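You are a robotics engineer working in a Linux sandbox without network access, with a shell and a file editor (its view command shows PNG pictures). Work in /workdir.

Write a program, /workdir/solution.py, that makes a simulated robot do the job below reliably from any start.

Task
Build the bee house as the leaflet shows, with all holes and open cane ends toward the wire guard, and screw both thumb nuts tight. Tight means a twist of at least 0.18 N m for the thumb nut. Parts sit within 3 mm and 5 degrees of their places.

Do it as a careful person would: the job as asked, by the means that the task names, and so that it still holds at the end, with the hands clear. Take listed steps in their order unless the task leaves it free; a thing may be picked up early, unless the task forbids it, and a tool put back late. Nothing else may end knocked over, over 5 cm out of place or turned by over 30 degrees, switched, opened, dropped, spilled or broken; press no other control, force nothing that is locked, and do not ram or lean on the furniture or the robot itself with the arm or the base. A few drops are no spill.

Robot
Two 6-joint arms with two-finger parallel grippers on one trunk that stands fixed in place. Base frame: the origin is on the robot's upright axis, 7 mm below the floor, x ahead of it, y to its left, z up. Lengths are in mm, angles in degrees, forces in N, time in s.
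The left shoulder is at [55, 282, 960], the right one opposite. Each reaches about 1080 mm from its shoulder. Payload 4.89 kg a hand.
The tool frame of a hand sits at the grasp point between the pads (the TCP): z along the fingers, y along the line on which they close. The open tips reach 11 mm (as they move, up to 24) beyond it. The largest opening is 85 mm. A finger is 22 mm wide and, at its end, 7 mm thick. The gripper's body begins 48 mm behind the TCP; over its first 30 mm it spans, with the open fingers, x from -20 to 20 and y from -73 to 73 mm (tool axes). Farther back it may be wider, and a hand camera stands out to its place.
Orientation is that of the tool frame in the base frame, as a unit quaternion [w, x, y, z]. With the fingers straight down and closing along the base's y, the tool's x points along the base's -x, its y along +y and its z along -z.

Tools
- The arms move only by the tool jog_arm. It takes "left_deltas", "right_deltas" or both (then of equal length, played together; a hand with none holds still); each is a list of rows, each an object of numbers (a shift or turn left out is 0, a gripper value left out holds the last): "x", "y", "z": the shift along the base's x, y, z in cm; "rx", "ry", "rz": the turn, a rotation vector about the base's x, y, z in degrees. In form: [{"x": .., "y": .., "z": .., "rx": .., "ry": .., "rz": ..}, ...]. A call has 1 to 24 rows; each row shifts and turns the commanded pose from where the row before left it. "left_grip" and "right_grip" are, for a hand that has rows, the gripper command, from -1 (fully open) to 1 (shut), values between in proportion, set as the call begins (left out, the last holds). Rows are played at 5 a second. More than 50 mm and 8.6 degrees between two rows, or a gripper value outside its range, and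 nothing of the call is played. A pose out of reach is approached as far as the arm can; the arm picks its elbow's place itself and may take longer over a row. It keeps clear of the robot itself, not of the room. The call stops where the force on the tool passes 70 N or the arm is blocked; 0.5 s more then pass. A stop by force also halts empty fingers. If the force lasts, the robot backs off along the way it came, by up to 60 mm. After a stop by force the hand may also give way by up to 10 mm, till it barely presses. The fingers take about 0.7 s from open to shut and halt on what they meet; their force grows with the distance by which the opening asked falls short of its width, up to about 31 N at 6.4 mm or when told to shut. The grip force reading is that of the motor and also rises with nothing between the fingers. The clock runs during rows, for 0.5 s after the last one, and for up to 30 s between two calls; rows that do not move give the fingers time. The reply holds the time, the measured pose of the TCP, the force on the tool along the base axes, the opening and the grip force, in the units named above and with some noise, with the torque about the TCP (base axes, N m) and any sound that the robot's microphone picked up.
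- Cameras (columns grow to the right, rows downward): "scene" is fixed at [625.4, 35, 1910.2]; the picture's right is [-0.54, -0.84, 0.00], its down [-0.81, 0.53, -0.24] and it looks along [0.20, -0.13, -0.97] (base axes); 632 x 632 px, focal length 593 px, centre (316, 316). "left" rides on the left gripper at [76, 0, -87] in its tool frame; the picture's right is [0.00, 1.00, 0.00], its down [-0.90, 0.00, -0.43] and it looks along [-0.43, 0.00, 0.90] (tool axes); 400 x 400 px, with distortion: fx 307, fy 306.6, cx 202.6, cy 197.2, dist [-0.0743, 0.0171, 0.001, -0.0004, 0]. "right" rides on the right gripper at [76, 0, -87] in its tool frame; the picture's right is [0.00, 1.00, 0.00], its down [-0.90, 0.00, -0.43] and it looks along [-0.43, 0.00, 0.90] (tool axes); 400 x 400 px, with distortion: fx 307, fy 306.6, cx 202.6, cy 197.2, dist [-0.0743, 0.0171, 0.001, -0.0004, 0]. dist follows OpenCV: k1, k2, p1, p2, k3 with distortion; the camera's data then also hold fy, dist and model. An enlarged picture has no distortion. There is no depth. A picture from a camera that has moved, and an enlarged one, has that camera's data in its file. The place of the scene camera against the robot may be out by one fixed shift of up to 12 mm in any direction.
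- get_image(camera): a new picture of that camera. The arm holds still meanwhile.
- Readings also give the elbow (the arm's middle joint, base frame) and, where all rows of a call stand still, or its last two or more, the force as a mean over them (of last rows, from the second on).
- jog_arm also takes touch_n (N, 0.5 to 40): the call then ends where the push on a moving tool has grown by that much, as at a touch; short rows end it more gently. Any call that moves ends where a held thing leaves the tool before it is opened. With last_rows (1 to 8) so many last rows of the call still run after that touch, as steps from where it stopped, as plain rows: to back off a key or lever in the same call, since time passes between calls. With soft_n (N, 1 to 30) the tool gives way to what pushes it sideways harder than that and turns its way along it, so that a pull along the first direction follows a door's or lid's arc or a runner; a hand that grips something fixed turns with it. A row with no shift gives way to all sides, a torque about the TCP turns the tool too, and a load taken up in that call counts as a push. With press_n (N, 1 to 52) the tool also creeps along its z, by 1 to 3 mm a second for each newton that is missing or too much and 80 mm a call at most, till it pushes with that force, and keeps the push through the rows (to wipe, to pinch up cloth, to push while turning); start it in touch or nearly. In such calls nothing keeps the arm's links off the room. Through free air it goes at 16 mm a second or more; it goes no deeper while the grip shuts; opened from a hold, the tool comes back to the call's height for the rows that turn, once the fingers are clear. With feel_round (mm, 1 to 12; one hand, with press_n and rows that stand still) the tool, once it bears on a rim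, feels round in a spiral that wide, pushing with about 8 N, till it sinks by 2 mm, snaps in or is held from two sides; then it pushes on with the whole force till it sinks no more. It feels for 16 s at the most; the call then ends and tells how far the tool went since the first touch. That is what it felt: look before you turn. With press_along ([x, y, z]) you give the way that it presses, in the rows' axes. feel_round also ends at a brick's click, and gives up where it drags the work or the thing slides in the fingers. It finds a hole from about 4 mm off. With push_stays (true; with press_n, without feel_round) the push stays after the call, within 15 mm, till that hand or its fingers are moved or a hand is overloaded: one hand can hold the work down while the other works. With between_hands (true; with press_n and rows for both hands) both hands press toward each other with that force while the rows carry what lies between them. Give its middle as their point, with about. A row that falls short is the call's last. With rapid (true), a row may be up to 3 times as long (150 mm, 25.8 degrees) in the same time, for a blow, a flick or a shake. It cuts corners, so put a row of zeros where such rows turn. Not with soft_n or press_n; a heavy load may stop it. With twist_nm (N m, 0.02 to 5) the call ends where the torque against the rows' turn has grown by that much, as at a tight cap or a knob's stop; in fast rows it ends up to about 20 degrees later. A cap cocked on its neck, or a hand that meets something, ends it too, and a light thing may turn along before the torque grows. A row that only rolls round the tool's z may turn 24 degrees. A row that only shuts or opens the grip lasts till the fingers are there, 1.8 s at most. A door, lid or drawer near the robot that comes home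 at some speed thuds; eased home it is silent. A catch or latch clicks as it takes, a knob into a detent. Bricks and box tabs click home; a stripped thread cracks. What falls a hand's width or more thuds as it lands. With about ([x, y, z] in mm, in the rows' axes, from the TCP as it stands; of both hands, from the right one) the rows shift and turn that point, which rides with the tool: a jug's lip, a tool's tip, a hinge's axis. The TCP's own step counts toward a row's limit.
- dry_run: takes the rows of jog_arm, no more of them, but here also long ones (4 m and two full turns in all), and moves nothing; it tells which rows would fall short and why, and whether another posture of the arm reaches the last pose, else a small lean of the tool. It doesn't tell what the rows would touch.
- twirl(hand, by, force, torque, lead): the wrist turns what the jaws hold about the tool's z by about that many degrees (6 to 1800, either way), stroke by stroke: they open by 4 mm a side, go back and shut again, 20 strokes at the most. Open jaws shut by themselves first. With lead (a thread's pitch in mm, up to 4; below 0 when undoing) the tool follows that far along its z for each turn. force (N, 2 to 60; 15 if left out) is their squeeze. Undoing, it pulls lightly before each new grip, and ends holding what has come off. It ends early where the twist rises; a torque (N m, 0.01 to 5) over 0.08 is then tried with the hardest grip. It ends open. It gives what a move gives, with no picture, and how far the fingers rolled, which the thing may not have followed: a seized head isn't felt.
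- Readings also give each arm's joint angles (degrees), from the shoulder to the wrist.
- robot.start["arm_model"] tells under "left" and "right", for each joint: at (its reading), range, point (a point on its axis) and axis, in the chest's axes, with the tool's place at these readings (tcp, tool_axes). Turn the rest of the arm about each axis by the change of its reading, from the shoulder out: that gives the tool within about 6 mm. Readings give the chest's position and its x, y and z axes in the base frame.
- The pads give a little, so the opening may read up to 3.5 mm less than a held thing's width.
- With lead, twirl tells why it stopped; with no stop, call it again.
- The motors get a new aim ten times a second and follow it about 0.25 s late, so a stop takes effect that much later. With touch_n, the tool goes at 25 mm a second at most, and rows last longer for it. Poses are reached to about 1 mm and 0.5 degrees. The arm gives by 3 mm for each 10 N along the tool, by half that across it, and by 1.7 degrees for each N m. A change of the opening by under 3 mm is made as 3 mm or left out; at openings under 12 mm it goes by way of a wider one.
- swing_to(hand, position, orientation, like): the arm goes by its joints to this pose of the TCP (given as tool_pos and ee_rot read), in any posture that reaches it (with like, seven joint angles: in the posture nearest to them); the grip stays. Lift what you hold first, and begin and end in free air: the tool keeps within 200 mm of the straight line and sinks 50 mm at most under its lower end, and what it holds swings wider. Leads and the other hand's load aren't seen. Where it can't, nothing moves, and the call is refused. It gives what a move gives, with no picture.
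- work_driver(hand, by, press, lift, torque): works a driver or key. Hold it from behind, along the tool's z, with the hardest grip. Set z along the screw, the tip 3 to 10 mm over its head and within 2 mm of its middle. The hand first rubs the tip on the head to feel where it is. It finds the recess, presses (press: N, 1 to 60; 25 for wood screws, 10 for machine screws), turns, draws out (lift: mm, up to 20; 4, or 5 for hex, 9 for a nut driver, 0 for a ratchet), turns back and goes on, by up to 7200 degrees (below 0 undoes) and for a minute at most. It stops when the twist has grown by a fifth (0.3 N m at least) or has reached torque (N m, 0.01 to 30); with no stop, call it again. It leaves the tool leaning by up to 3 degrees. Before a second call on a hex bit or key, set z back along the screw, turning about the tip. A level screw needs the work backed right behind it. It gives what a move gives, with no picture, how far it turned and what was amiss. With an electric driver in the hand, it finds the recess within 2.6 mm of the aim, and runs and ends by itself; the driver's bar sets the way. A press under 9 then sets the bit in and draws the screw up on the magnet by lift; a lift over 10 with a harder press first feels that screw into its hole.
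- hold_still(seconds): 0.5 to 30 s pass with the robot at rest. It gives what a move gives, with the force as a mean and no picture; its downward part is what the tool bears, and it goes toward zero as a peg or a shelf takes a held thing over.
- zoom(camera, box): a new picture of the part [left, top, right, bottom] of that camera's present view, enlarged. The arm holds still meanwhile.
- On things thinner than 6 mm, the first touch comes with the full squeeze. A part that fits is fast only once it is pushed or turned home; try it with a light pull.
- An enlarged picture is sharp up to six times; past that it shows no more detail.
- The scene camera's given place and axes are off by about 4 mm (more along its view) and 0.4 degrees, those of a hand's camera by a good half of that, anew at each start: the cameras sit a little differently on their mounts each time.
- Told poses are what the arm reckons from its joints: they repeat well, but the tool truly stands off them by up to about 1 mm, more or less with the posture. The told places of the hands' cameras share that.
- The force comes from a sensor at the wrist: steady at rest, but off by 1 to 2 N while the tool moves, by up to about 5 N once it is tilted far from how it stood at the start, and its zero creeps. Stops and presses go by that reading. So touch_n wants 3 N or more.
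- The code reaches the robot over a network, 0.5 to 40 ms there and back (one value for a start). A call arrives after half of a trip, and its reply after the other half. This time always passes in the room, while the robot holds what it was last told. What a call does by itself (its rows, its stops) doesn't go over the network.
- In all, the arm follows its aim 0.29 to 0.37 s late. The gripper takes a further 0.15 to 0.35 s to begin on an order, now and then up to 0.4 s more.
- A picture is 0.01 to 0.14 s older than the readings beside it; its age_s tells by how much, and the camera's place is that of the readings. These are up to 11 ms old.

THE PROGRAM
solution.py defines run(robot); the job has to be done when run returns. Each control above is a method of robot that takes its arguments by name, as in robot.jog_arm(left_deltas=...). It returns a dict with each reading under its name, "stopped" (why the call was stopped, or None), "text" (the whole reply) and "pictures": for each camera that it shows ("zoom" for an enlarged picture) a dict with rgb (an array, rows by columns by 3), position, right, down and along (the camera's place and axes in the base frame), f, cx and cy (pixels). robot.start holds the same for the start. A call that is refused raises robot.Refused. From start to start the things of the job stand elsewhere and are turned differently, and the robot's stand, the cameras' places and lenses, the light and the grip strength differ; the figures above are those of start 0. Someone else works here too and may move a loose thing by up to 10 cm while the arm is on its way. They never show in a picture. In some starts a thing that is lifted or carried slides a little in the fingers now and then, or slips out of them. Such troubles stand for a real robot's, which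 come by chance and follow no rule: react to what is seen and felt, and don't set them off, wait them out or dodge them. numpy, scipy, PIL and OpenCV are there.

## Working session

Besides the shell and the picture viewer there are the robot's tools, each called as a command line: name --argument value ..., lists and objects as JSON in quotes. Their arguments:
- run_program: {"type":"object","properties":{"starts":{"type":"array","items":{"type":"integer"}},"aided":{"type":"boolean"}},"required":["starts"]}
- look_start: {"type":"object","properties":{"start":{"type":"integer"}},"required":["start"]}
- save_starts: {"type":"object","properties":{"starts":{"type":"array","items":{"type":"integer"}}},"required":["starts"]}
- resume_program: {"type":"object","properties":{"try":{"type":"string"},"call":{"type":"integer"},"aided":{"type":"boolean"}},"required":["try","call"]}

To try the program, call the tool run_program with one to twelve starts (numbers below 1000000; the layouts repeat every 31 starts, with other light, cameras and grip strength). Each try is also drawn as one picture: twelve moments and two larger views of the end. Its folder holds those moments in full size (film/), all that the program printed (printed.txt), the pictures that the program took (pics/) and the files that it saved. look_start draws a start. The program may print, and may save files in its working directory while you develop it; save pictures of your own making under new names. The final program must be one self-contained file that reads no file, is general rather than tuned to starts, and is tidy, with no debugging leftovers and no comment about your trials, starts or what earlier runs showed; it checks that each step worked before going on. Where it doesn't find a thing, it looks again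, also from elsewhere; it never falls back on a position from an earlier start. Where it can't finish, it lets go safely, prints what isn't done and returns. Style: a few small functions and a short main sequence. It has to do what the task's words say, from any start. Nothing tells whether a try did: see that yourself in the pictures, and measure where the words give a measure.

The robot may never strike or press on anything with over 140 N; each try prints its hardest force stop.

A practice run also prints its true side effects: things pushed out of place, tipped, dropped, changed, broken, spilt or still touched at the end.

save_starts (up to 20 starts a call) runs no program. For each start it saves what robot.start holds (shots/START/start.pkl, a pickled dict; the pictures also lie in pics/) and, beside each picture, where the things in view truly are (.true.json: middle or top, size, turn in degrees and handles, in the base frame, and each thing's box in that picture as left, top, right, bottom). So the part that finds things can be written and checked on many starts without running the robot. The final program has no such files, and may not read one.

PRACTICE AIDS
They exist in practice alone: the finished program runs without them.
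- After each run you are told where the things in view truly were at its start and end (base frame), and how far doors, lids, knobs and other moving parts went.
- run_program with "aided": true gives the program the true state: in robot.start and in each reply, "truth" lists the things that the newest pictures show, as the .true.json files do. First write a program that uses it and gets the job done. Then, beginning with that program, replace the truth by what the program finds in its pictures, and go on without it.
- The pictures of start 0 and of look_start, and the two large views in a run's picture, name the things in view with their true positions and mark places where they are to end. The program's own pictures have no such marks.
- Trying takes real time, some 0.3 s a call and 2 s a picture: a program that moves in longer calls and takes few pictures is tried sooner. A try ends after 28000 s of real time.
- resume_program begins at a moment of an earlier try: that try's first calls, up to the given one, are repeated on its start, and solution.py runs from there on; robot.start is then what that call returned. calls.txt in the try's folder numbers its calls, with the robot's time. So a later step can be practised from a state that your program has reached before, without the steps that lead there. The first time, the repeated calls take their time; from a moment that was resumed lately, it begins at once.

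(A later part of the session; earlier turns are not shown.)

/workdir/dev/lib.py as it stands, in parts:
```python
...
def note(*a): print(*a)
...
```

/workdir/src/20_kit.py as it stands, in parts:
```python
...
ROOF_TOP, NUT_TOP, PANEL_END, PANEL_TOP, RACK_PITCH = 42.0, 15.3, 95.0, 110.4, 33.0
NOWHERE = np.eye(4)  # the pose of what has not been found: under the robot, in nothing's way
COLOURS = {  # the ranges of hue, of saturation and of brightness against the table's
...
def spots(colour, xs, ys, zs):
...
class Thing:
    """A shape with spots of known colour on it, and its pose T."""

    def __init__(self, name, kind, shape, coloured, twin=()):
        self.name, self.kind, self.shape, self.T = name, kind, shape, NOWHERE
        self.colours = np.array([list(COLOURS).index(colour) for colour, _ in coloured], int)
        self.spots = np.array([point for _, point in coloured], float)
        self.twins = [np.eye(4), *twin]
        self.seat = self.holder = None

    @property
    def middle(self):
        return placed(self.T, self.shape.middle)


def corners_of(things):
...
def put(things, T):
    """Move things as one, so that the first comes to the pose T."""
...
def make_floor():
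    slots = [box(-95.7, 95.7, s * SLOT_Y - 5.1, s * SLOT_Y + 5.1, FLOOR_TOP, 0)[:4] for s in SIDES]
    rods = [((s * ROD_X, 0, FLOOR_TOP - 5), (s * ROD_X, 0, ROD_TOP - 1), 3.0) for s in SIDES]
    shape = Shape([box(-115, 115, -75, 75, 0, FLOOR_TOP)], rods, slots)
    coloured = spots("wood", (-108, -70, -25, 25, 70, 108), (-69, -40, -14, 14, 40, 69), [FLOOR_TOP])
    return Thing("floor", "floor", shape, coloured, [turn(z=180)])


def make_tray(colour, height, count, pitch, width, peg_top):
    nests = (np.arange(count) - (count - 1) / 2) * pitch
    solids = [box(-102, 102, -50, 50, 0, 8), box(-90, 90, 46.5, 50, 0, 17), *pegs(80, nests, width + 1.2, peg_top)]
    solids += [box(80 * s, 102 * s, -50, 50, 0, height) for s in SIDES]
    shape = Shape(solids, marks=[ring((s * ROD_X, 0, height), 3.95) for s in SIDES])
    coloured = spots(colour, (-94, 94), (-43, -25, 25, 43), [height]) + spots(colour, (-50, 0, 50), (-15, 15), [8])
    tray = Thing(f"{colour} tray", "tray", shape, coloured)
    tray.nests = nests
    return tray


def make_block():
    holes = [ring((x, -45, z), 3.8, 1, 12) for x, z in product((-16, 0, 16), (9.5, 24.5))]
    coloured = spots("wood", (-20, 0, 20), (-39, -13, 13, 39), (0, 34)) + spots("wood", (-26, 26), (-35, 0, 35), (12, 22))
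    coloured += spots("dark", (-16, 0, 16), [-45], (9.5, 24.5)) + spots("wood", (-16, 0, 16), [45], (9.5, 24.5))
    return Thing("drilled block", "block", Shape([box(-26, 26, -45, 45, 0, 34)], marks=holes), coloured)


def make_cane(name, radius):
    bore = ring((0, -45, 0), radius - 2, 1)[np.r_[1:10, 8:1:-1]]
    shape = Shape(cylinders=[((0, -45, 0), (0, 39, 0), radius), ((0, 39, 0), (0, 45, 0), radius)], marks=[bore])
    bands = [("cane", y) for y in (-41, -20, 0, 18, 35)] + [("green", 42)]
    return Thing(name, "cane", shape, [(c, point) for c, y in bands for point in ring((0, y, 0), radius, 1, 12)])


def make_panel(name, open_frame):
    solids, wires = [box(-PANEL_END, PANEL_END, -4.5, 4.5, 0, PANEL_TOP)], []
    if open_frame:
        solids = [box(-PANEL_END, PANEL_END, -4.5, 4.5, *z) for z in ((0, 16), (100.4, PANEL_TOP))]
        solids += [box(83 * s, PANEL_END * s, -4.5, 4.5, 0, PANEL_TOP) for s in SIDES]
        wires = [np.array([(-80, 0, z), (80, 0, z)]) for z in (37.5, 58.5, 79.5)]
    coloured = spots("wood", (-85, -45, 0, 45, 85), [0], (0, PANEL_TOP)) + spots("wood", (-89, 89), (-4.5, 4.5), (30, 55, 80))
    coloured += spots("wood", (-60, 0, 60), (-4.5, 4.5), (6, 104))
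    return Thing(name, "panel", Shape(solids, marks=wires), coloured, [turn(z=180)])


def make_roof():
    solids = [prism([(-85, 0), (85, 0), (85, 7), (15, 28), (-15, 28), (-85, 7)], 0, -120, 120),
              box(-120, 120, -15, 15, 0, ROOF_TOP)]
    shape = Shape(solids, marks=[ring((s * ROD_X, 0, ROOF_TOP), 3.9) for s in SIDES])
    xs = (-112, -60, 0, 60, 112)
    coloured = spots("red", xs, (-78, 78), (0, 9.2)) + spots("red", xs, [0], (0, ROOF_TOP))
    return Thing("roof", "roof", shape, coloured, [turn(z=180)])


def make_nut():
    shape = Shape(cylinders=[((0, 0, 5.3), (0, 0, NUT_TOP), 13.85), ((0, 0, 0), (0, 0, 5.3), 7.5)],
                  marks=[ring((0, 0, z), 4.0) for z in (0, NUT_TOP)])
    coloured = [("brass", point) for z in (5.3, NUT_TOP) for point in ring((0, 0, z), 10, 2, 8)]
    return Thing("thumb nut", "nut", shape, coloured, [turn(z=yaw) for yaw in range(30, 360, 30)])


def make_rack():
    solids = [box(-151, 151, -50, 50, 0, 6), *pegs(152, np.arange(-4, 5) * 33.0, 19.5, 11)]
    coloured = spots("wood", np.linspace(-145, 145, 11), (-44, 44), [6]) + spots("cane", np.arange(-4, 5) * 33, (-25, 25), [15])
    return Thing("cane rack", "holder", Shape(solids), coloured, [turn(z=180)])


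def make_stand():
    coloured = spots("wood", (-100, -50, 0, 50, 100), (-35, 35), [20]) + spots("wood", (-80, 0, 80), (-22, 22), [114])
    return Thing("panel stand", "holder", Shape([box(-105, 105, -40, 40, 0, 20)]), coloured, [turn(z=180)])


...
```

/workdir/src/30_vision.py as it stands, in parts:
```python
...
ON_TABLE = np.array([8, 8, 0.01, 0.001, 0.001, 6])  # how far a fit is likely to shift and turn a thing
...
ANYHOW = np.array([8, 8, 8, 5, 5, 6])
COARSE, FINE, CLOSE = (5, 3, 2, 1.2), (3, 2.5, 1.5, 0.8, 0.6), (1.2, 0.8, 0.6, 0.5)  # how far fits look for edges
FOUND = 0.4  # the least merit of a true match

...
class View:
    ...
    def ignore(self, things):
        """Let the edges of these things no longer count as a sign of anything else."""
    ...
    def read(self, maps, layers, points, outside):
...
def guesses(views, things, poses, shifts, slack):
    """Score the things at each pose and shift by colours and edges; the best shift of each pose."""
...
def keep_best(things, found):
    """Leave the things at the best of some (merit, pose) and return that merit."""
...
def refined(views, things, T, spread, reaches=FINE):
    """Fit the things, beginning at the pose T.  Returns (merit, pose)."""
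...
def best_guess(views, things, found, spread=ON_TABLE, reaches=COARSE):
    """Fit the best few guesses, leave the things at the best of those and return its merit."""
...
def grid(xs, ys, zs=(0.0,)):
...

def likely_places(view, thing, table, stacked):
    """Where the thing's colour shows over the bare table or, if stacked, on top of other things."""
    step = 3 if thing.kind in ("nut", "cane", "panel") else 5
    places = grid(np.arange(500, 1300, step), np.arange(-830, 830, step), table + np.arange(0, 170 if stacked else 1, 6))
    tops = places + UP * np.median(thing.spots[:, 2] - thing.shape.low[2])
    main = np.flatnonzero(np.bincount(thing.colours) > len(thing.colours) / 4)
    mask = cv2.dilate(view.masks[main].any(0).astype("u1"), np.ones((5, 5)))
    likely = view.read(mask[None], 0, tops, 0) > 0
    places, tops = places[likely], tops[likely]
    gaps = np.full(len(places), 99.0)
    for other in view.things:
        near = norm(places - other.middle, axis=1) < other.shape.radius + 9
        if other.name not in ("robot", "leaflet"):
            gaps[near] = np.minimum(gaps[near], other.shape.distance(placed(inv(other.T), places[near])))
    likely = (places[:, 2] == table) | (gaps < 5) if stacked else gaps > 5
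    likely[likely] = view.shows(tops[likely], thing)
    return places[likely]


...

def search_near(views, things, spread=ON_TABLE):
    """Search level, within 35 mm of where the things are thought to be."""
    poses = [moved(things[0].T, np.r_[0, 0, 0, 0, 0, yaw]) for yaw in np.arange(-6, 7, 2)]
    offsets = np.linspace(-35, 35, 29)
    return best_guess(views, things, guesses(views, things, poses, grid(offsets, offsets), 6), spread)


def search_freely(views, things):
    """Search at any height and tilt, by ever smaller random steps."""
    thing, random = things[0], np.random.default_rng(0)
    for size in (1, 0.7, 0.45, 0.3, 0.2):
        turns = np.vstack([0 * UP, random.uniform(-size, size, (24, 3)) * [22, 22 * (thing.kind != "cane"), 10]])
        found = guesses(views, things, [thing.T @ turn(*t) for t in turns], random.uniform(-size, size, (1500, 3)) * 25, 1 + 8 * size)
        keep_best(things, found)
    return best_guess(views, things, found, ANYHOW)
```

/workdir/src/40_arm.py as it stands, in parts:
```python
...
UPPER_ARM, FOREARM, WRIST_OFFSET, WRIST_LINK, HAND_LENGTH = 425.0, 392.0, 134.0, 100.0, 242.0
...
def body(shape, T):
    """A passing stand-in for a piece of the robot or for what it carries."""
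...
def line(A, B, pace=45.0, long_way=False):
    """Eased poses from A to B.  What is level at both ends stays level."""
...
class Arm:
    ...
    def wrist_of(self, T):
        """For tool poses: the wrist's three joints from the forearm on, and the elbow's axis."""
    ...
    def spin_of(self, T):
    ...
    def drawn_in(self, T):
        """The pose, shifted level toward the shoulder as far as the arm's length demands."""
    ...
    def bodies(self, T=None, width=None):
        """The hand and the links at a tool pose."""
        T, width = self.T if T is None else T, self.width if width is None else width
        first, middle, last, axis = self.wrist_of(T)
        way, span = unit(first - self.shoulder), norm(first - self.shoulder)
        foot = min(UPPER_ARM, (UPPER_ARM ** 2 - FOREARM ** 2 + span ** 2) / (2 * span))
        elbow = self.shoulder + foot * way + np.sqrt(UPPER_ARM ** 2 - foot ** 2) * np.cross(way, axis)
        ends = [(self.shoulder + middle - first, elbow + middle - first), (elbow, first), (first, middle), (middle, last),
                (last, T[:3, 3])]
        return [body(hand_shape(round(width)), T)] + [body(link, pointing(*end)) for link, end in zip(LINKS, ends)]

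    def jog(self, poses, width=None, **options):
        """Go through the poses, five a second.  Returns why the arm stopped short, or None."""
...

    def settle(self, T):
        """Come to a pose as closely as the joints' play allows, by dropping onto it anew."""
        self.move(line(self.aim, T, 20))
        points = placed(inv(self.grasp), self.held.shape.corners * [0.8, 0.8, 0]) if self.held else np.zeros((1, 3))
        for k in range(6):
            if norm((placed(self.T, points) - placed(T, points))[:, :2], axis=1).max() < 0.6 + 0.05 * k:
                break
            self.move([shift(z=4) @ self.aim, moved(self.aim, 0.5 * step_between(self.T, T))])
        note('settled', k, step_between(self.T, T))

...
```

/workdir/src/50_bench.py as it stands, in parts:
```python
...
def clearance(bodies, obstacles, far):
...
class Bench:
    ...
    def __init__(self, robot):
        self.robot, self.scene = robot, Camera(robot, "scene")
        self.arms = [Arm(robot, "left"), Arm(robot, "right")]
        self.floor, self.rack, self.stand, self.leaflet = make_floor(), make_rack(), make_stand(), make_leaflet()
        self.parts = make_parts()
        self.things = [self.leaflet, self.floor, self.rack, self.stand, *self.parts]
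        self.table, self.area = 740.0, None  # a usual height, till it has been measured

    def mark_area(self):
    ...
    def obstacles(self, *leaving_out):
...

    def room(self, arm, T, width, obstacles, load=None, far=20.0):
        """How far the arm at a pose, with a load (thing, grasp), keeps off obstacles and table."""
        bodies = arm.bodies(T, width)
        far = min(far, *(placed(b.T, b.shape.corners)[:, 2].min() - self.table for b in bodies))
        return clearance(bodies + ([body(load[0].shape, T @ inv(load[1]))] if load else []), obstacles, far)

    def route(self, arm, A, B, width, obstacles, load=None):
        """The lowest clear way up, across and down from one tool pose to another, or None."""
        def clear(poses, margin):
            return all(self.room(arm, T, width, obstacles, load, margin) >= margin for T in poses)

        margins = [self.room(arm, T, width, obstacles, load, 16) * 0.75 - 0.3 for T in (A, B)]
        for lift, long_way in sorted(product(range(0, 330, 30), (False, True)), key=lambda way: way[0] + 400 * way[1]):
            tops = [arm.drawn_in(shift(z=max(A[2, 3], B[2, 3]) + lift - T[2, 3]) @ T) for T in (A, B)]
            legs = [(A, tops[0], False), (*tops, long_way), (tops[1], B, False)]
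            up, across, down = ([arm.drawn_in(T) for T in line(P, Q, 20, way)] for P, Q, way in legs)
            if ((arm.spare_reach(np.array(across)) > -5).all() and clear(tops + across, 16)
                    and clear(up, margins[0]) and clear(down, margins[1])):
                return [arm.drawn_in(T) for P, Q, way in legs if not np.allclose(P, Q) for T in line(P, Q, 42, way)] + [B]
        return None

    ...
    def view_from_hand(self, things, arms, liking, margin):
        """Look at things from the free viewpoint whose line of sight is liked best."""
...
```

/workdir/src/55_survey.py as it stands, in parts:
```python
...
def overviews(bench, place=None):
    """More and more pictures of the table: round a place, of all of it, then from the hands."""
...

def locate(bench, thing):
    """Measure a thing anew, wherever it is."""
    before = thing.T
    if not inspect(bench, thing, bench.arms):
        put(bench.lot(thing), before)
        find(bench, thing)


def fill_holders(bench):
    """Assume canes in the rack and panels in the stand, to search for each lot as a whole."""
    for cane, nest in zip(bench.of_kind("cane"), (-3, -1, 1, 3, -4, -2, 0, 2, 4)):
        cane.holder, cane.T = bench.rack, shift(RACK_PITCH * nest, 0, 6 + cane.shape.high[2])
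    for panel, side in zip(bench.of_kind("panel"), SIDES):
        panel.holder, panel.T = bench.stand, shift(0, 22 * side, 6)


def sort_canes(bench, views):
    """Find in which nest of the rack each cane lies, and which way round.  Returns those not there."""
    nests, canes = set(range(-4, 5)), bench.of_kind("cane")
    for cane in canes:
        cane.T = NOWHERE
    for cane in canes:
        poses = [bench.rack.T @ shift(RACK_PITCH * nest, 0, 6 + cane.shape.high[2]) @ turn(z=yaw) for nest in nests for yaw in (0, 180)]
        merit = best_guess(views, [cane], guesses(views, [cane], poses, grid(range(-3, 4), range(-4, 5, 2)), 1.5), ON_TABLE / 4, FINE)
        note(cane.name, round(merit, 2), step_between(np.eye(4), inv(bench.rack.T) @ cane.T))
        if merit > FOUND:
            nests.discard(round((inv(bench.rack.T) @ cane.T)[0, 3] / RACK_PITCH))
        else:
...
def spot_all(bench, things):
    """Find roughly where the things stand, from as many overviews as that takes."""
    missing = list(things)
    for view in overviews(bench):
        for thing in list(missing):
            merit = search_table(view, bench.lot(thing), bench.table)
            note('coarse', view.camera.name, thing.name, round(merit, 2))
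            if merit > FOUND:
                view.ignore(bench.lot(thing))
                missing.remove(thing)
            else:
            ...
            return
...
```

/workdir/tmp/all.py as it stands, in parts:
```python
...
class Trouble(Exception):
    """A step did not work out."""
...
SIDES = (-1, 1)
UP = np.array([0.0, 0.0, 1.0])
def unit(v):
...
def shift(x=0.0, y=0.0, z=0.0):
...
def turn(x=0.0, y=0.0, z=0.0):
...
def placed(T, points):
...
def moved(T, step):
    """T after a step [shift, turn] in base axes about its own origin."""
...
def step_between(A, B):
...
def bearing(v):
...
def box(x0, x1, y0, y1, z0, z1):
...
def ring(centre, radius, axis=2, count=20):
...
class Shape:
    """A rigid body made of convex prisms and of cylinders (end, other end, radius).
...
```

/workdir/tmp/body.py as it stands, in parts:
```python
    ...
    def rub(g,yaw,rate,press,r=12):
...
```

```bash
cd /workdir && cp -r src tmp/src_019 && cat > tmp/ed.py <<'E'
def edit(p,*pairs):
    p='/workdir/src/'+p; s=open(p).read()
    for a,b in zip(pairs[::2],pairs[1::2]):
        if '...' in a and a.count('\n')==0 and a.startswith(('def ','    def ')):
            i=s.index(a.split('...')[0]); ind=len(a)-len(a.lstrip())
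            import re
            m=re.search(r'\n\n+(?= {0,%d}\S)'%ind,s[i:]); j=i+m.start() if m else len(s.rstrip('\n'))
            s=s[:i]+b.strip('\n')+s[j:] if b else s[:i].rstrip('\n')+s[j:]
        else:
            assert s.count(a)==1,(p,s.count(a),a); s=s.replace(a,b)
    open(p,'w').write(s)
E
cat > tmp/e1.py <<'E'
from ed import edit
edit('20_kit.py',
'''    """A shape with spots of known colour on it, and its pose T."""

    def __init__(self, name, kind, shape, coloured, twin=()):
''','''    """A shape with spots of known colour on it, and its pose T.

    twins are the turns that leave it the same, doubles those that leave it nearly so,
    and rests are the poses in which it can lie on a table."""

    def __init__(self, name, kind, shape, coloured, twins=(), doubles=(), rests=()):
''',
'''        self.twins = [np.eye(4), *twin]
''','''        self.twins, self.doubles = ([shift(*shape.middle) @ T @ shift(*-shape.middle) for T in (UPRIGHT, *turns)]
                                    for turns in (twins, doubles))
        self.rests = [shift(z=-placed(T, shape.corners)[:, 2].min()) @ T for T in (UPRIGHT, *rests)]
''',
'''NOWHERE = np.eye(4)''','''UPRIGHT, TURNED, FLIPPED, TIPPED = np.eye(4), turn(z=180), turn(y=180), turn(x=90)
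NOWHERE = np.eye(4)''',
'"floor", shape, coloured, [turn(z=180)])','"floor", shape, coloured, [TURNED])',
'"tray", shape, coloured)','"tray", shape, coloured, doubles=[TURNED])',
'''    return Thing("drilled block", "block", Shape([box(-26, 26, -45, 45, 0, 34)], marks=holes), coloured)''',
'''    shape = Shape([box(-26, 26, -45, 45, 0, 34)], marks=holes)
    return Thing("drilled block", "block", shape, coloured, [FLIPPED], [TURNED], [turn(y=90), TIPPED, TIPPED @ TURNED])''',
'''    return Thing(name, "cane", shape, [(c, point) for c, y in bands for point in ring((0, y, 0), radius, 1, 12)])''',
'''    coloured = [(colour, point) for colour, y in bands for point in ring((0, y, 0), radius, 1, 12)]
    return Thing(name, "cane", shape, coloured, doubles=[TURNED])''',
'def make_panel...','''
def make_panel(name, open_frame):
    solids, wires, twins = [box(-PANEL_END, PANEL_END, -4.5, 4.5, 0, PANEL_TOP)], [], [TURNED]
    coloured = spots("wood", (-85, -45, 0, 45, 85), [0], (0, PANEL_TOP)) + spots("wood", (-89, 89), (-4.5, 4.5), (30, 55, 80))
    coloured += spots("wood", (-60, 0, 60), (-4.5, 4.5), (13, 105))
    if open_frame:
        solids = [box(-PANEL_END, PANEL_END, -4.5, 4.5, *z) for z in ((0, 16), (100.4, PANEL_TOP))]
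        solids += [box(83 * s, PANEL_END * s, -4.5, 4.5, 0, PANEL_TOP) for s in SIDES]
        wires = [np.array([(-80, 0, z), (80, 0, z)]) for z in (37.5, 58.5, 79.5)]
    else:
        twins += [FLIPPED, FLIPPED @ TURNED]
    return Thing(name, "panel", Shape(solids, marks=wires), coloured, twins, [FLIPPED] * open_frame, [TIPPED])
''',
'"roof", shape, coloured, [turn(z=180)])','"roof", shape, coloured, [TURNED])',
'''    return Thing("thumb nut", "nut", shape, coloured, [turn(z=yaw) for yaw in range(30, 360, 30)])''',
'''    twins = [turn(z=yaw) for yaw in range(30, 360, 30)]
    return Thing("thumb nut", "nut", shape, coloured, twins, [FLIPPED], [TIPPED, FLIPPED])''',
'Shape(solids), coloured, [turn(z=180)])','Shape(solids), coloured)',
'0, 20)]), coloured, [turn(z=180)])','0, 20)]), coloured, doubles=[TURNED])',
)
edit('30_vision.py',
'FOUND = 0.4  # the least merit of a true match','FOUND, SURE = 0.4, 0.6  # the least merit of a true match, and one that no false match reaches',
'''def likely_places(view, thing, table, stacked):''','''def likely_places(view, thing, rest, table, stacked):''',
'''    step = 3 if thing.kind in ("nut", "cane", "panel") else 5
    places = grid(np.arange(500, 1300, step), np.arange(-830, 830, step), table + np.arange(0, 170 if stacked else 1, 6))
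    tops = places + UP * np.median(thing.spots[:, 2] - thing.shape.low[2])
''','''    step = 3 if thing.kind in ("nut", "cane") else 5
    places = grid(np.arange(480, 1300, step), np.arange(-830, 830, step), table + np.arange(0, 170 if stacked else 1, 2 * step))
    tops = places + UP * np.median(placed(rest, thing.spots)[:, 2])
''',
'(gaps < 5) if stacked','(gaps < 0.3 * thing.shape.radius) if stacked',
'''other.shape.radius + 9''','''other.shape.radius + 50''',
'def search_table...','''
def search_table(view, things, rest, table, stacked=False):
    """Search all of the table that the view shows, away from the things that are known already."""
    first = things[0]
    span = 1 if first.kind == "nut" and abs(rest[2, 2]) > 0.5 else 180 if first.kind in ("roof", "floor", "tray", "holder") else 360
    poses = [turn(z=yaw - 90) @ rest for yaw in range(0, span, 4)]
    put(things, NOWHERE)
    places = likely_places(view, first, rest, table, stacked)
    cells = np.unique(places // [200, 200, 9999], axis=0, return_inverse=True)[1].ravel()
    groups = [places[cells == cell] for cell in set(cells) if (cells == cell).sum() > 6]
    found = [guess for group in groups for guess in guesses([view], things, poses, group, 8)]
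    return best_guess([view], things, found, ANYHOW if stacked else ON_TABLE)
''',
'def search_near...','''
def search_near(views, things, spread=ON_TABLE):
    """Search level, within 35 mm of where the things are thought to be."""
    poses = [moved(things[0].T, np.r_[0, 0, 0, 0, 0, yaw]) for yaw in np.arange(-6, 7, 2)]
    offsets = np.linspace(-35, 35, 29)
    return best_guess(views, things, guesses(views, things, poses, grid(offsets, offsets), 6), spread)
''',
'def search_freely...','''
def search_freely(views, things):
    """Search at any height and tilt, by ever smaller random steps."""
    thing, random = things[0], np.random.default_rng(0)
    middle, angles = shift(*thing.shape.middle), {"cane": [22, 0, 14], "nut": [25, 25, 0]}.get(thing.kind, [18, 18, 18])
    for size in (1, 1, 0.7, 0.5, 0.35, 0.25, 0.15):
        turns = np.vstack([0 * UP, random.uniform(-size, size, (30, 3)) * angles])
        poses = [thing.T @ middle @ turn(*t) @ inv(middle) for t in turns]
        found = guesses(views, things, poses, random.uniform(-size, size, (1500, 3)) * 25, 1 + 8 * size)
        keep_best(things, found)
    return best_guess(views, things, found, ANYHOW)
''')
edit('40_arm.py',
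'    def spare_reach...','''
    def elbow_of(self, wrist, axis):
        way, span = unit(wrist - self.shoulder), norm(wrist - self.shoulder, axis=-1, keepdims=True)
        foot = np.minimum(UPPER_ARM, (UPPER_ARM ** 2 - FOREARM ** 2 + span ** 2) / (2 * span))
        return self.shoulder + foot * way + np.sqrt(UPPER_ARM ** 2 - foot ** 2) * np.cross(way, axis)

    def spare_reach(self, T):
        """How much farther the arm could stretch at tool poses; below 0 where it can't take them."""
        def pitch(link):
            return bearing([np.cross(link, axis)[..., 2], link[..., 2]])

        first, middle, last, axis = self.wrist_of(T)
        span, bend = first - self.shoulder, pitch(last - middle) - pitch(first - self.elbow_of(first, axis))
        easy = (abs(self.spin_of(T)) < 171) & (abs((axis * T[..., :3, 2]).sum(-1)) < 0.9)
        easy &= (bend < 177) & (np.cross(span, axis)[..., 2] > 150)
        return np.where(easy, UPPER_ARM + FOREARM - 7 - norm(span, axis=-1), -999.0)
''',
'''        way, span = unit(first - self.shoulder), norm(first - self.shoulder)
        foot = min(UPPER_ARM, (UPPER_ARM ** 2 - FOREARM ** 2 + span ** 2) / (2 * span))
        elbow = self.shoulder + foot * way + np.sqrt(UPPER_ARM ** 2 - foot ** 2) * np.cross(way, axis)
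''','''        elbow = self.elbow_of(first, axis)
''',
'''    def settle(self, T):''','''    def rub(self, poses):
        """Go through the poses pressing lightly down, and lift off."""
        stop = self.jog([self.aim] * 2 + poses, press_n=7, press_along=[0, 0, -1])
        self.jog(line(self.aim, shift(z=15) @ self.aim, 6))
        self.aim = self.T
        if stop:
            raise Trouble(f"the {self.name} arm stopped short ({stop})")

    def settle(self, T):''')
edit('50_bench.py',
'''        self.table, self.area = 740.0, None  # a usual height, till it has been measured
''','''        self.table = 740.0  # a usual height, till it has been measured
        self.area = self.edge = None
''',
'''        margins = [self.room(arm, T, width, obstacles, load, 16) * 0.75 - 0.3 for T in (A, B)]
''','''        margins = [self.room(arm, T, width, obstacles, load, 16) for T in (A, B)]
        margins = min(margins[0], 0.7 * margins[0]) - 0.5, max(0, 0.7 * margins[1] - 0.5)
''',
'''            tops = [arm.drawn_in(shift(z=max(A[2, 3], B[2, 3]) + lift - T[2, 3]) @ T) for T in (A, B)]
            legs = [(A, tops[0], False), (*tops, long_way), (tops[1], B, False)]
''','''            above = [shift(z=max(A[2, 3], B[2, 3]) + lift - T[2, 3]) @ T for T in (A, B)]
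            tops = [arm.drawn_in(T) for T in above]
            legs = [(A, above[0], False), (*tops, long_way), (above[1], B, False)]
''',
'''    def room(self, arm''','''    def supports(self, thing):
        """Whether the thing would rest on something, neither floating nor sunk into the table."""
        height = corners_of([thing])[:, 2].min() - self.table
        return height > -4 and clearance([thing], self.obstacles(*self.lot(thing)), min(height, 4)) < 4

    def room(self, arm''')
edit('55_survey.py',
'def either_way...','''
def either_way(views, things, search, spread):
    """Search for the things as they stand and as their double; keep the better."""
    first, found = things[0], []
    for T in first.T @ first.doubles:
        put(things, T)
        found.append((search(), first.T))
    keep_best(things, found)
    found += [refined(views, things, T, spread) for T in (first.T @ first.doubles)[1:]]
    note('either', np.array([m for m, _ in found]))
    return keep_best(things, found)
''',
'def inspect...','''
def inspect(bench, thing, arms, spread=ON_TABLE, least=FOUND):
    """Measure a roughly known thing from near by.  Returns the views, or none if it isn't there."""
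    lot, depth = bench.lot(thing), thing.T[:3, 1]
    slant, margin = 0.6 if thing.kind == "block" else 0.4, 50 if spread is ANYHOW else 35
    weight = 8 * (1 - abs(depth[2])) * (thing.kind in ("tray", "block", "cane", "panel") or thing is bench.stand)
    try:
        views = [bench.view_from_hand(lot, arms, lambda sight: -3 * sight[2] - weight * abs(abs(sight @ depth) - slant), margin)]
        if spread is ANYHOW:
            first = unit(thing.middle - views[0].T[:3, 3])
            views.append(bench.view_from_hand(lot, [views[0].camera.arm], lambda sight: -12 * abs(sight @ first - 0.75), margin))
    except Trouble:
        return []
    for view in views:
        view.ignore([other for other in bench.obstacles(*lot) if spread is ANYHOW])
    search = partial(search_freely, views, lot) if spread is ANYHOW else partial(search_near, views, lot, spread)
    merit = either_way(views, lot, search, spread)
    note('inspect', thing.name, views[0].camera.name, round(merit, 2), step_between(shift(z=bench.table), thing.T), bench.supports(thing))
    return views if merit > least and (spread is not ANYHOW or bench.supports(thing)) else []
''',
'def find...','''
def sightings(bench, thing, view):
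    """The poses in which the view may show the thing, the likeliest first."""
    lot, loose = bench.lot(thing), thing in bench.parts
    view.ignore(bench.obstacles(*lot))
    found = [(search_table(view, lot, rest, bench.table, stacked) - 0.05 * stacked, thing.T)
             for stacked in {False, loose} for rest in thing.rests]
    note('FIND', thing.name, view.camera.name, *[f"{m:.2f} {step_between(shift(z=bench.table), T).round().astype(int)}" for m, T in found])
    return [T for merit, T in sorted(found, key=lambda guess: -guess[0])[:3] if merit > FOUND / 2]


def find(bench, thing):
    """Find a thing that is not where it should be, however it lies."""
    lot, last = bench.lot(thing), thing.T
    spread = ANYHOW if thing in bench.parts else ON_TABLE
    for count, view in enumerate(overviews(bench, thing.middle if thing.middle[2] > bench.table else None)):
        for T in sightings(bench, thing, view):
            put(lot, T)
            if inspect(bench, thing, bench.arms, spread, max(FOUND, SURE - 0.06 * count)):
                return
        put(lot, NOWHERE)
    put(lot, last)
    raise Trouble(f"the {thing.name} can't be found")
''',
'def locate...','''
def locate(bench, thing):
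    """Measure a thing anew, wherever it is."""
    before, least = thing.T, SURE if thing in bench.parts else FOUND
    if not (bench.supports(thing) and inspect(bench, thing, bench.arms, least=least)):
        put(bench.lot(thing), before)
        find(bench, thing)


def find_table_edge(bench, y):
    """The table's top behind its front edge, where that passes y."""
    def colours(inward):
        pixels = view.pixels(points + inward * lines[:, None, :3, 0])[0].astype("f4")
        return np.log(10 + cv2.remap(view.image, pixels, None, cv2.INTER_LINEAR, borderMode=cv2.BORDER_REPLICATE))

    strip = body(Shape([box(-110, 60, -110, 110, 0, 1)]), shift(bench.area.low[0], y, bench.table))
    view = bench.view_from_hand([strip], bench.arms, lambda sight: -9 * norm(sight - [0.35, 0, -0.94]), 40)
    lines = np.array([strip.T @ shift(x) @ turn(z=yaw) for x in range(-140, 100) for yaw in np.arange(-15, 15, 0.5)])
    points = lines[:, None, :3, 3] + np.arange(-120, 121, 8)[:, None] * lines[:, None, :3, 1]
    inside = colours(2)
    contrast = np.minimum(*(norm(colours(far) - inside, axis=2) for far in (-2, -25))) - norm(colours(15) - inside, axis=2)
    merits = np.clip(contrast, 0, 0.6).mean(1)
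    note('edge', merits.max(), step_between(np.eye(4), lines[merits.argmax()]), bench.area.low[0])
    if merits.max() < 0.12:
        raise Trouble("the table's edge can't be found")
    return body(Shape([box(0, 900, -900, 900, -40, 0)]), lines[merits.argmax()])
''',
'search_table(view, bench.lot(thing), bench.table)','search_table(view, bench.lot(thing), thing.rests[0], bench.table)')
E
cd tmp && python e1.py && grep -n "rests\|low\[2\]" ../src/*.py | cut -c1-140
```

```text
../src/20_kit.py:24:    and rests are the poses in which it can lie on a table."""
../src/20_kit.py:26:    def __init__(self, name, kind, shape, coloured, twins=(), doubles=(), rests=()):
../src/20_kit.py:32:        self.rests = [shift(z=-placed(T, shape.corners)[:, 2].min()) @ T for T in (UPRIGHT, *rests)]
../src/20_kit.py:145:        seats += [(filler, shift(x, 0, height + 8 - filler.shape.low[2])) for filler, x in zip(fillers, tray.nests)]
../src/30_vision.py:133:        self.trust = np.where(self.edges[:, 2] < thing.shape.low[2] + 0.1, 0.3, 1.0)
../src/50_bench.py:47:        """The thing and all that rests in it."""
../src/55_survey.py:54:             for stacked in {False, loose} for rest in thing.rests]
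../src/55_survey.py:168:            merit = search_table(view, bench.lot(thing), thing.rests[0], bench.table)
../src/60_plan.py:86:    """The ways to take hold of a thing where it rests, as {(arm, grasp): (cost, tool pose)}."""
../src/60_plan.py:125:    places = grid(np.arange(500, 1100, 30), np.arange(-720, 721, 30), [bench.table - part.shape.low[2]])
```

```bash
cd /workdir && ls && wc -l src/*.py && cat src/10_geometry.py src/20_kit.py
```

```text
__pycache__
dev
pics
runs
shots
solution.py
src
start0
tmp
  157 src/10_geometry.py
  153 src/20_kit.py
  323 src/30_vision.py
  196 src/40_arm.py
  128 src/50_bench.py
  200 src/55_survey.py
  205 src/60_plan.py
  267 src/70_skills.py
   55 src/80_main.py
 1684 total
"""Builds the bee house of the leaflet and screws its two thumb nuts tight.

Every part is known by its shape.  The shapes are fitted to the edges in the pictures, which
gives the places of the parts and the errors of the cameras' mounts.  For each step of the
leaflet a grasp is chosen that is within reach and clear of everything else; the part is then
picked, measured in the hand, lowered by feel and looked at in its place.

Lengths are in mm, angles in degrees, forces in N; poses are 4 x 4 matrices in the base frame.
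"""
from contextlib import suppress
from copy import copy
from functools import lru_cache, partial
from itertools import product

import cv2
import numpy as np
from numpy.linalg import inv, norm
from scipy.spatial import ConvexHull
from scipy.spatial.transform import Rotation


class Trouble(Exception):
    """A step did not work out."""


# ------------------------------------------------------------------------------------ geometry

SIDES = (-1, 1)
UP = np.array([0.0, 0.0, 1.0])


def unit(v):
    return v / (norm(v, axis=-1, keepdims=True) + 1e-12)


def shift(x=0.0, y=0.0, z=0.0):
    T = np.eye(4)
    T[:3, 3] = x, y, z
    return T


def turn(x=0.0, y=0.0, z=0.0):
    T = np.eye(4)
    T[:3, :3] = cv2.Rodrigues(np.radians([float(x), float(y), float(z)]))[0]
    return T


def turn_of(T):
    return Rotation.from_matrix(T[:3, :3]).as_rotvec(degrees=True)


def placed(T, points):
    return points @ T[:3, :3].T + T[:3, 3]


def moved(T, step):
    """T after a step [shift, turn] in base axes about its own origin."""
    return shift(*(T[:3, 3] + step[:3])) @ turn(*step[3:]) @ shift(*-T[:3, 3]) @ T


def step_between(A, B):
    return np.r_[B[:3, 3] - A[:3, 3], turn_of(B @ inv(A))]


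def bearing(v):
    return np.degrees(np.arctan2(v[1], v[0]))


def wrapped(angle):
    return (angle + 180) % 360 - 180


def prism(outline, axis, low, high):
    return np.vstack([np.insert(np.array(outline, float), axis, end, axis=1) for end in (low, high)])


def box(x0, x1, y0, y1, z0, z1):
    return prism([(x0, y0), (x1, y0), (x1, y1), (x0, y1)], 2, z0, z1)


def ring(centre, radius, axis=2, count=20):
    a = np.arange(count) * 2 * np.pi / count
    return np.insert(radius * np.c_[np.cos(a), np.sin(a)], axis, 0, axis=1) + centre


def along(starts, ends, spacing=3.0):
    """Points on straight lines, each with the direction of its line."""
    counts = np.maximum(1, np.round(norm(ends - starts, axis=1) / spacing)).astype(int)
    line = np.repeat(np.arange(len(counts)), counts)
    part = np.concatenate([(np.arange(n) + 0.5) / n for n in counts])[:, None]
    return np.c_[starts[line] + part * (ends - starts)[line], unit(ends - starts)[line]]


def around(loop):
    return along(loop, np.roll(loop, 1, axis=0))


def prism_edges(corners):
    low, high = np.split(corners, 2)
    return np.vstack([around(low), around(high), along(low, high)])


class Shape:
    """A rigid body made of convex prisms and of cylinders (end, other end, radius).

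    marks are closed outlines on its faces, such as the rims of holes."""

    def __init__(self, prisms=(), cylinders=(), marks=()):
        self.cylinders = [(np.array(a, float), np.array(b, float), r) for a, b, r in cylinders]
        drums = [np.vstack([ring(end, r, np.argmax(abs(b - a)), 12) for end in (a, b)]) for a, b, r in self.cylinders]
        rims = [ring(end, 1.01 * r, np.argmax(abs(b - a))) for a, b, r in self.cylinders for end in (a, b)]
        solids = [*prisms, *drums]
        faces = [np.unique(ConvexHull(corners).equations.round(5), axis=0) for corners in solids]
        self.solids = [(f[:, :3].astype("f4"), f[:, 3:].astype("f4")) for f in faces]
        self.corners = np.vstack(solids)
        self.corners = self.corners[ConvexHull(self.corners).vertices]
        self.low, self.high = self.corners.min(0), self.corners.max(0)
        self.middle = (self.low + self.high) / 2
        self.radius = norm(self.corners - self.middle, axis=1).max()
        self.wire = np.vstack([prism_edges(corners)[:, :3] for corners in solids])
        self.edges = np.vstack([self.outer(prism_edges(p)) for p in prisms] + [around(m) for m in [*marks, *rims]])

    def distance(self, points):
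        """How far points are outside the body at least; below 0 inside."""
        columns = points.T.astype("f4")
        return np.min([(normals @ columns + offsets).max(0) for normals, offsets in self.solids], axis=0)

    def outer(self, edges):
        """Those edge points at which the whole body has a corner that juts out."""
        a = np.arange(24)[:, None, None] * np.pi / 12
        u = unit(np.cross(edges[:, 3:], [0.31, 0.57, 0.76]))
        probes = edges[:, :3] + 0.2 * (u * np.cos(a) + np.cross(edges[:, 3:], u) * np.sin(a))
        return edges[(self.distance(probes.reshape(-1, 3)).reshape(24, -1) < 0).sum(0) < 11]

    def hides(self, points, eye, margin):
        """Which points the body, grown by margin, hides from the eye; the eye's own casing hides nothing."""
        hidden, columns = np.zeros(len(points), bool), points.T.astype("f4")
        for normals, offsets in self.solids:
            here, there = normals @ columns + offsets - margin, normals @ eye[:, None].astype("f4") + offsets - margin
            part = here / np.where(here == there, 1e-6, here - there)
            enters = np.where(here > 0, np.where(there > 0, 2, part), 0).max(0)
            hidden |= (there > 12).any() & (enters < np.where((here <= 0) & (there > 0), part, 1).min(0))
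        return hidden

    def contours(self, eye):
        """The edge points [place, direction], with the sides that cylinders show to the eye."""
        edges = [self.edges]
        for a, b, r in self.cylinders:
            side = r * unit(np.cross(b - a, eye - a))
            edges.append(along(np.array([a + side, a - side]), np.array([b + side, b - side]), 2.0))
        return np.vstack(edges)

    def outline(self, eye):
        edges = self.contours(eye)
        return edges[~self.hides(edges[:, :3], eye, -0.1)]


# ------------------------------------------------------------------------------------- the kit
# A part's frame is that of the finished house: x along the ridge, y toward the back panel, z up.
# Its origin is in the middle of the underside; that of a cane is in the middle of its axis.

ROD_X, ROD_TOP = 91.0, 177.6
FLOOR_TOP, SLOT_Y, SLOT_BOTTOM = 24.0, 58.0, 12.0
ROOF_TOP, NUT_TOP, PANEL_END, PANEL_TOP, RACK_PITCH = 42.0, 15.3, 95.0, 110.4, 33.0
UPRIGHT, TURNED, FLIPPED, TIPPED = np.eye(4), turn(z=180), turn(y=180), turn(x=90)
NOWHERE = np.eye(4)  # the pose of what has not been found: under the robot, in nothing's way
COLOURS = {  # the ranges of hue, of saturation and of brightness against the table's
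    "red": (-12, 14, 0.33, 1, 0.3, 9), "wood": (14, 44, 0.22, 0.72, 0.36, 9), "yellow": (37, 66, 0.28, 1, 0.3, 9),
    "brass": (35, 82, 0.2, 1, 0.3, 9), "cane": (31, 64, 0.15, 0.68, 0.3, 9), "green": (58, 160, 0.13, 1, 0.2, 9),
    "blue": (192, 228, 0.26, 1, 0.3, 9), "paper": (0, 360, 0, 0.19, 1.12, 9), "dark": (0, 360, 0, 1, 0, 0.42)}


def spots(colour, xs, ys, zs):
    return [(colour, point) for point in product(xs, ys, zs)]


class Thing:
    """A shape with spots of known colour on it, and its pose T.

    twins are the turns that leave it the same, doubles those that leave it nearly so,
    and rests are the poses in which it can lie on a table."""

    def __init__(self, name, kind, shape, coloured, twins=(), doubles=(), rests=()):
        self.name, self.kind, self.shape, self.T = name, kind, shape, NOWHERE
        self.colours = np.array([list(COLOURS).index(colour) for colour, _ in coloured], int)
        self.spots = np.array([point for _, point in coloured], float)
        self.twins, self.doubles = ([shift(*shape.middle) @ T @ shift(*-shape.middle) for T in (UPRIGHT, *turns)]
                                    for turns in (twins, doubles))
        self.rests = [shift(z=-placed(T, shape.corners)[:, 2].min()) @ T for T in (UPRIGHT, *rests)]
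        self.seat = self.holder = None

    @property
    def middle(self):
        return placed(self.T, self.shape.middle)


def corners_of(things):
    return np.vstack([placed(thing.T, thing.shape.corners) for thing in things])


def put(things, T):
    """Move things as one, so that the first comes to the pose T."""
    move = T @ inv(things[0].T)
    for thing in things:
        thing.T = move @ thing.T


def pegs(end, centres, gaps, top):
    starts, ends = np.r_[-end, centres + gaps / 2], np.r_[centres - gaps / 2, end]
    return [box(x0, x1, 31 * s, 41 * s, 0, top) for x0, x1 in zip(starts, ends) for s in SIDES]


def make_floor():
    slots = [box(-95.7, 95.7, s * SLOT_Y - 5.1, s * SLOT_Y + 5.1, FLOOR_TOP, 0)[:4] for s in SIDES]
    rods = [((s * ROD_X, 0, FLOOR_TOP - 5), (s * ROD_X, 0, ROD_TOP - 1), 3.0) for s in SIDES]
    shape = Shape([box(-115, 115, -75, 75, 0, FLOOR_TOP)], rods, slots)
    coloured = spots("wood", (-108, -70, -25, 25, 70, 108), (-69, -40, -14, 14, 40, 69), [FLOOR_TOP])
    return Thing("floor", "floor", shape, coloured, [TURNED])


def make_tray(colour, height, count, pitch, width, peg_top):
    nests = (np.arange(count) - (count - 1) / 2) * pitch
    solids = [box(-102, 102, -50, 50, 0, 8), box(-90, 90, 46.5, 50, 0, 17), *pegs(80, nests, width + 1.2, peg_top)]
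    solids += [box(80 * s, 102 * s, -50, 50, 0, height) for s in SIDES]
    shape = Shape(solids, marks=[ring((s * ROD_X, 0, height), 3.95) for s in SIDES])
    coloured = spots(colour, (-94, 94), (-43, -25, 25, 43), [height]) + spots(colour, (-50, 0, 50), (-15, 15), [8])
    tray = Thing(f"{colour} tray", "tray", shape, coloured, doubles=[TURNED])
    tray.nests = nests
    return tray


def make_block():
    holes = [ring((x, -45, z), 3.8, 1, 12) for x, z in product((-16, 0, 16), (9.5, 24.5))]
    coloured = spots("wood", (-20, 0, 20), (-39, -13, 13, 39), (0, 34)) + spots("wood", (-26, 26), (-35, 0, 35), (12, 22))
    coloured += spots("dark", (-16, 0, 16), [-45], (9.5, 24.5)) + spots("wood", (-16, 0, 16), [45], (9.5, 24.5))
    shape = Shape([box(-26, 26, -45, 45, 0, 34)], marks=holes)
    return Thing("drilled block", "block", shape, coloured, [FLIPPED], [TURNED], [turn(y=90), TIPPED, TIPPED @ TURNED])


def make_cane(name, radius):
    bore = ring((0, -45, 0), radius - 2, 1)[np.r_[1:10, 8:1:-1]]
    shape = Shape(cylinders=[((0, -45, 0), (0, 39, 0), radius), ((0, 39, 0), (0, 45, 0), radius)], marks=[bore])
    bands = [("cane", y) for y in (-41, -20, 0, 18, 35)] + [("green", 42)]
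    coloured = [(colour, point) for colour, y in bands for point in ring((0, y, 0), radius, 1, 12)]
    return Thing(name, "cane", shape, coloured, doubles=[TURNED])


def make_panel(name, open_frame):
    solids, wires, twins = [box(-PANEL_END, PANEL_END, -4.5, 4.5, 0, PANEL_TOP)], [], [TURNED]
    coloured = spots("wood", (-85, -45, 0, 45, 85), [0], (0, PANEL_TOP)) + spots("wood", (-89, 89), (-4.5, 4.5), (30, 55, 80))
    coloured += spots("wood", (-60, 0, 60), (-4.5, 4.5), (13, 105))
    if open_frame:
        solids = [box(-PANEL_END, PANEL_END, -4.5, 4.5, *z) for z in ((0, 16), (100.4, PANEL_TOP))]
        solids += [box(83 * s, PANEL_END * s, -4.5, 4.5, 0, PANEL_TOP) for s in SIDES]
        wires = [np.array([(-80, 0, z), (80, 0, z)]) for z in (37.5, 58.5, 79.5)]
    else:
        twins += [FLIPPED, FLIPPED @ TURNED]
    return Thing(name, "panel", Shape(solids, marks=wires), coloured, twins, [FLIPPED] * open_frame, [TIPPED])


def make_roof():
    solids = [prism([(-85, 0), (85, 0), (85, 7), (15, 28), (-15, 28), (-85, 7)], 0, -120, 120),
              box(-120, 120, -15, 15, 0, ROOF_TOP)]
    shape = Shape(solids, marks=[ring((s * ROD_X, 0, ROOF_TOP), 3.9) for s in SIDES])
    xs = (-112, -60, 0, 60, 112)
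    coloured = spots("red", xs, (-78, 78), (0, 9.2)) + spots("red", xs, [0], (0, ROOF_TOP))
    return Thing("roof", "roof", shape, coloured, [TURNED])


def make_nut():
    shape = Shape(cylinders=[((0, 0, 5.3), (0, 0, NUT_TOP), 13.85), ((0, 0, 0), (0, 0, 5.3), 7.5)],
                  marks=[ring((0, 0, z), 4.0) for z in (0, NUT_TOP)])
    coloured = [("brass", point) for z in (5.3, NUT_TOP) for point in ring((0, 0, z), 10, 2, 8)]
    twins = [turn(z=yaw) for yaw in range(30, 360, 30)]
    return Thing("thumb nut", "nut", shape, coloured, twins, [FLIPPED], [TIPPED, FLIPPED])


def make_rack():
    solids = [box(-151, 151, -50, 50, 0, 6), *pegs(152, np.arange(-4, 5) * 33.0, 19.5, 11)]
    coloured = spots("wood", np.linspace(-145, 145, 11), (-44, 44), [6]) + spots("cane", np.arange(-4, 5) * 33, (-25, 25), [15])
    return Thing("cane rack", "holder", Shape(solids), coloured)


def make_stand():
    coloured = spots("wood", (-100, -50, 0, 50, 100), (-35, 35), [20]) + spots("wood", (-80, 0, 80), (-22, 22), [114])
    return Thing("panel stand", "holder", Shape([box(-105, 105, -40, 40, 0, 20)]), coloured, doubles=[TURNED])


def make_leaflet():
    sheet = [("paper", (0.5 * s, y, 0.866 * s)) for y, s in product((-204, -100, 0, 100, 204), (5, 100, 200, 294))]
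    return Thing("leaflet", "holder", Shape([prism([(0, 0), (150, 260), (150, 0)], 1, -210, 210)]), sheet)


def make_parts():
    """The parts in the leaflet's order, each with its seat on the floor."""
    layers = [(make_tray("green", 44, 2, 72, 52, 17), [make_block() for _ in range(2)]),
              (make_tray("yellow", 30, 4, 35, 18, 15.5), [make_cane("thick cane", 9.0) for _ in range(4)]),
              (make_tray("blue", 25, 5, 29, 13, 14.5), [make_cane("thin cane", 6.5) for _ in range(5)])]
    seats, height = [], FLOOR_TOP
    for tray, fillers in layers:
        seats.append((tray, shift(z=height)))
        seats += [(filler, shift(x, 0, height + 8 - filler.shape.low[2])) for filler, x in zip(fillers, tray.nests)]
        height += tray.shape.high[2]
    seats += [(make_panel("wire guard", True), shift(0, -SLOT_Y, SLOT_BOTTOM)),
              (make_panel("back panel", False), shift(0, SLOT_Y, SLOT_BOTTOM)), (make_roof(), shift(z=height))]
    seats += [(make_nut(), shift(s * ROD_X, 0, height + ROOF_TOP)) for s in SIDES]
    for part, seat in seats:
        part.seat = seat
    return [part for part, _ in seats]
```

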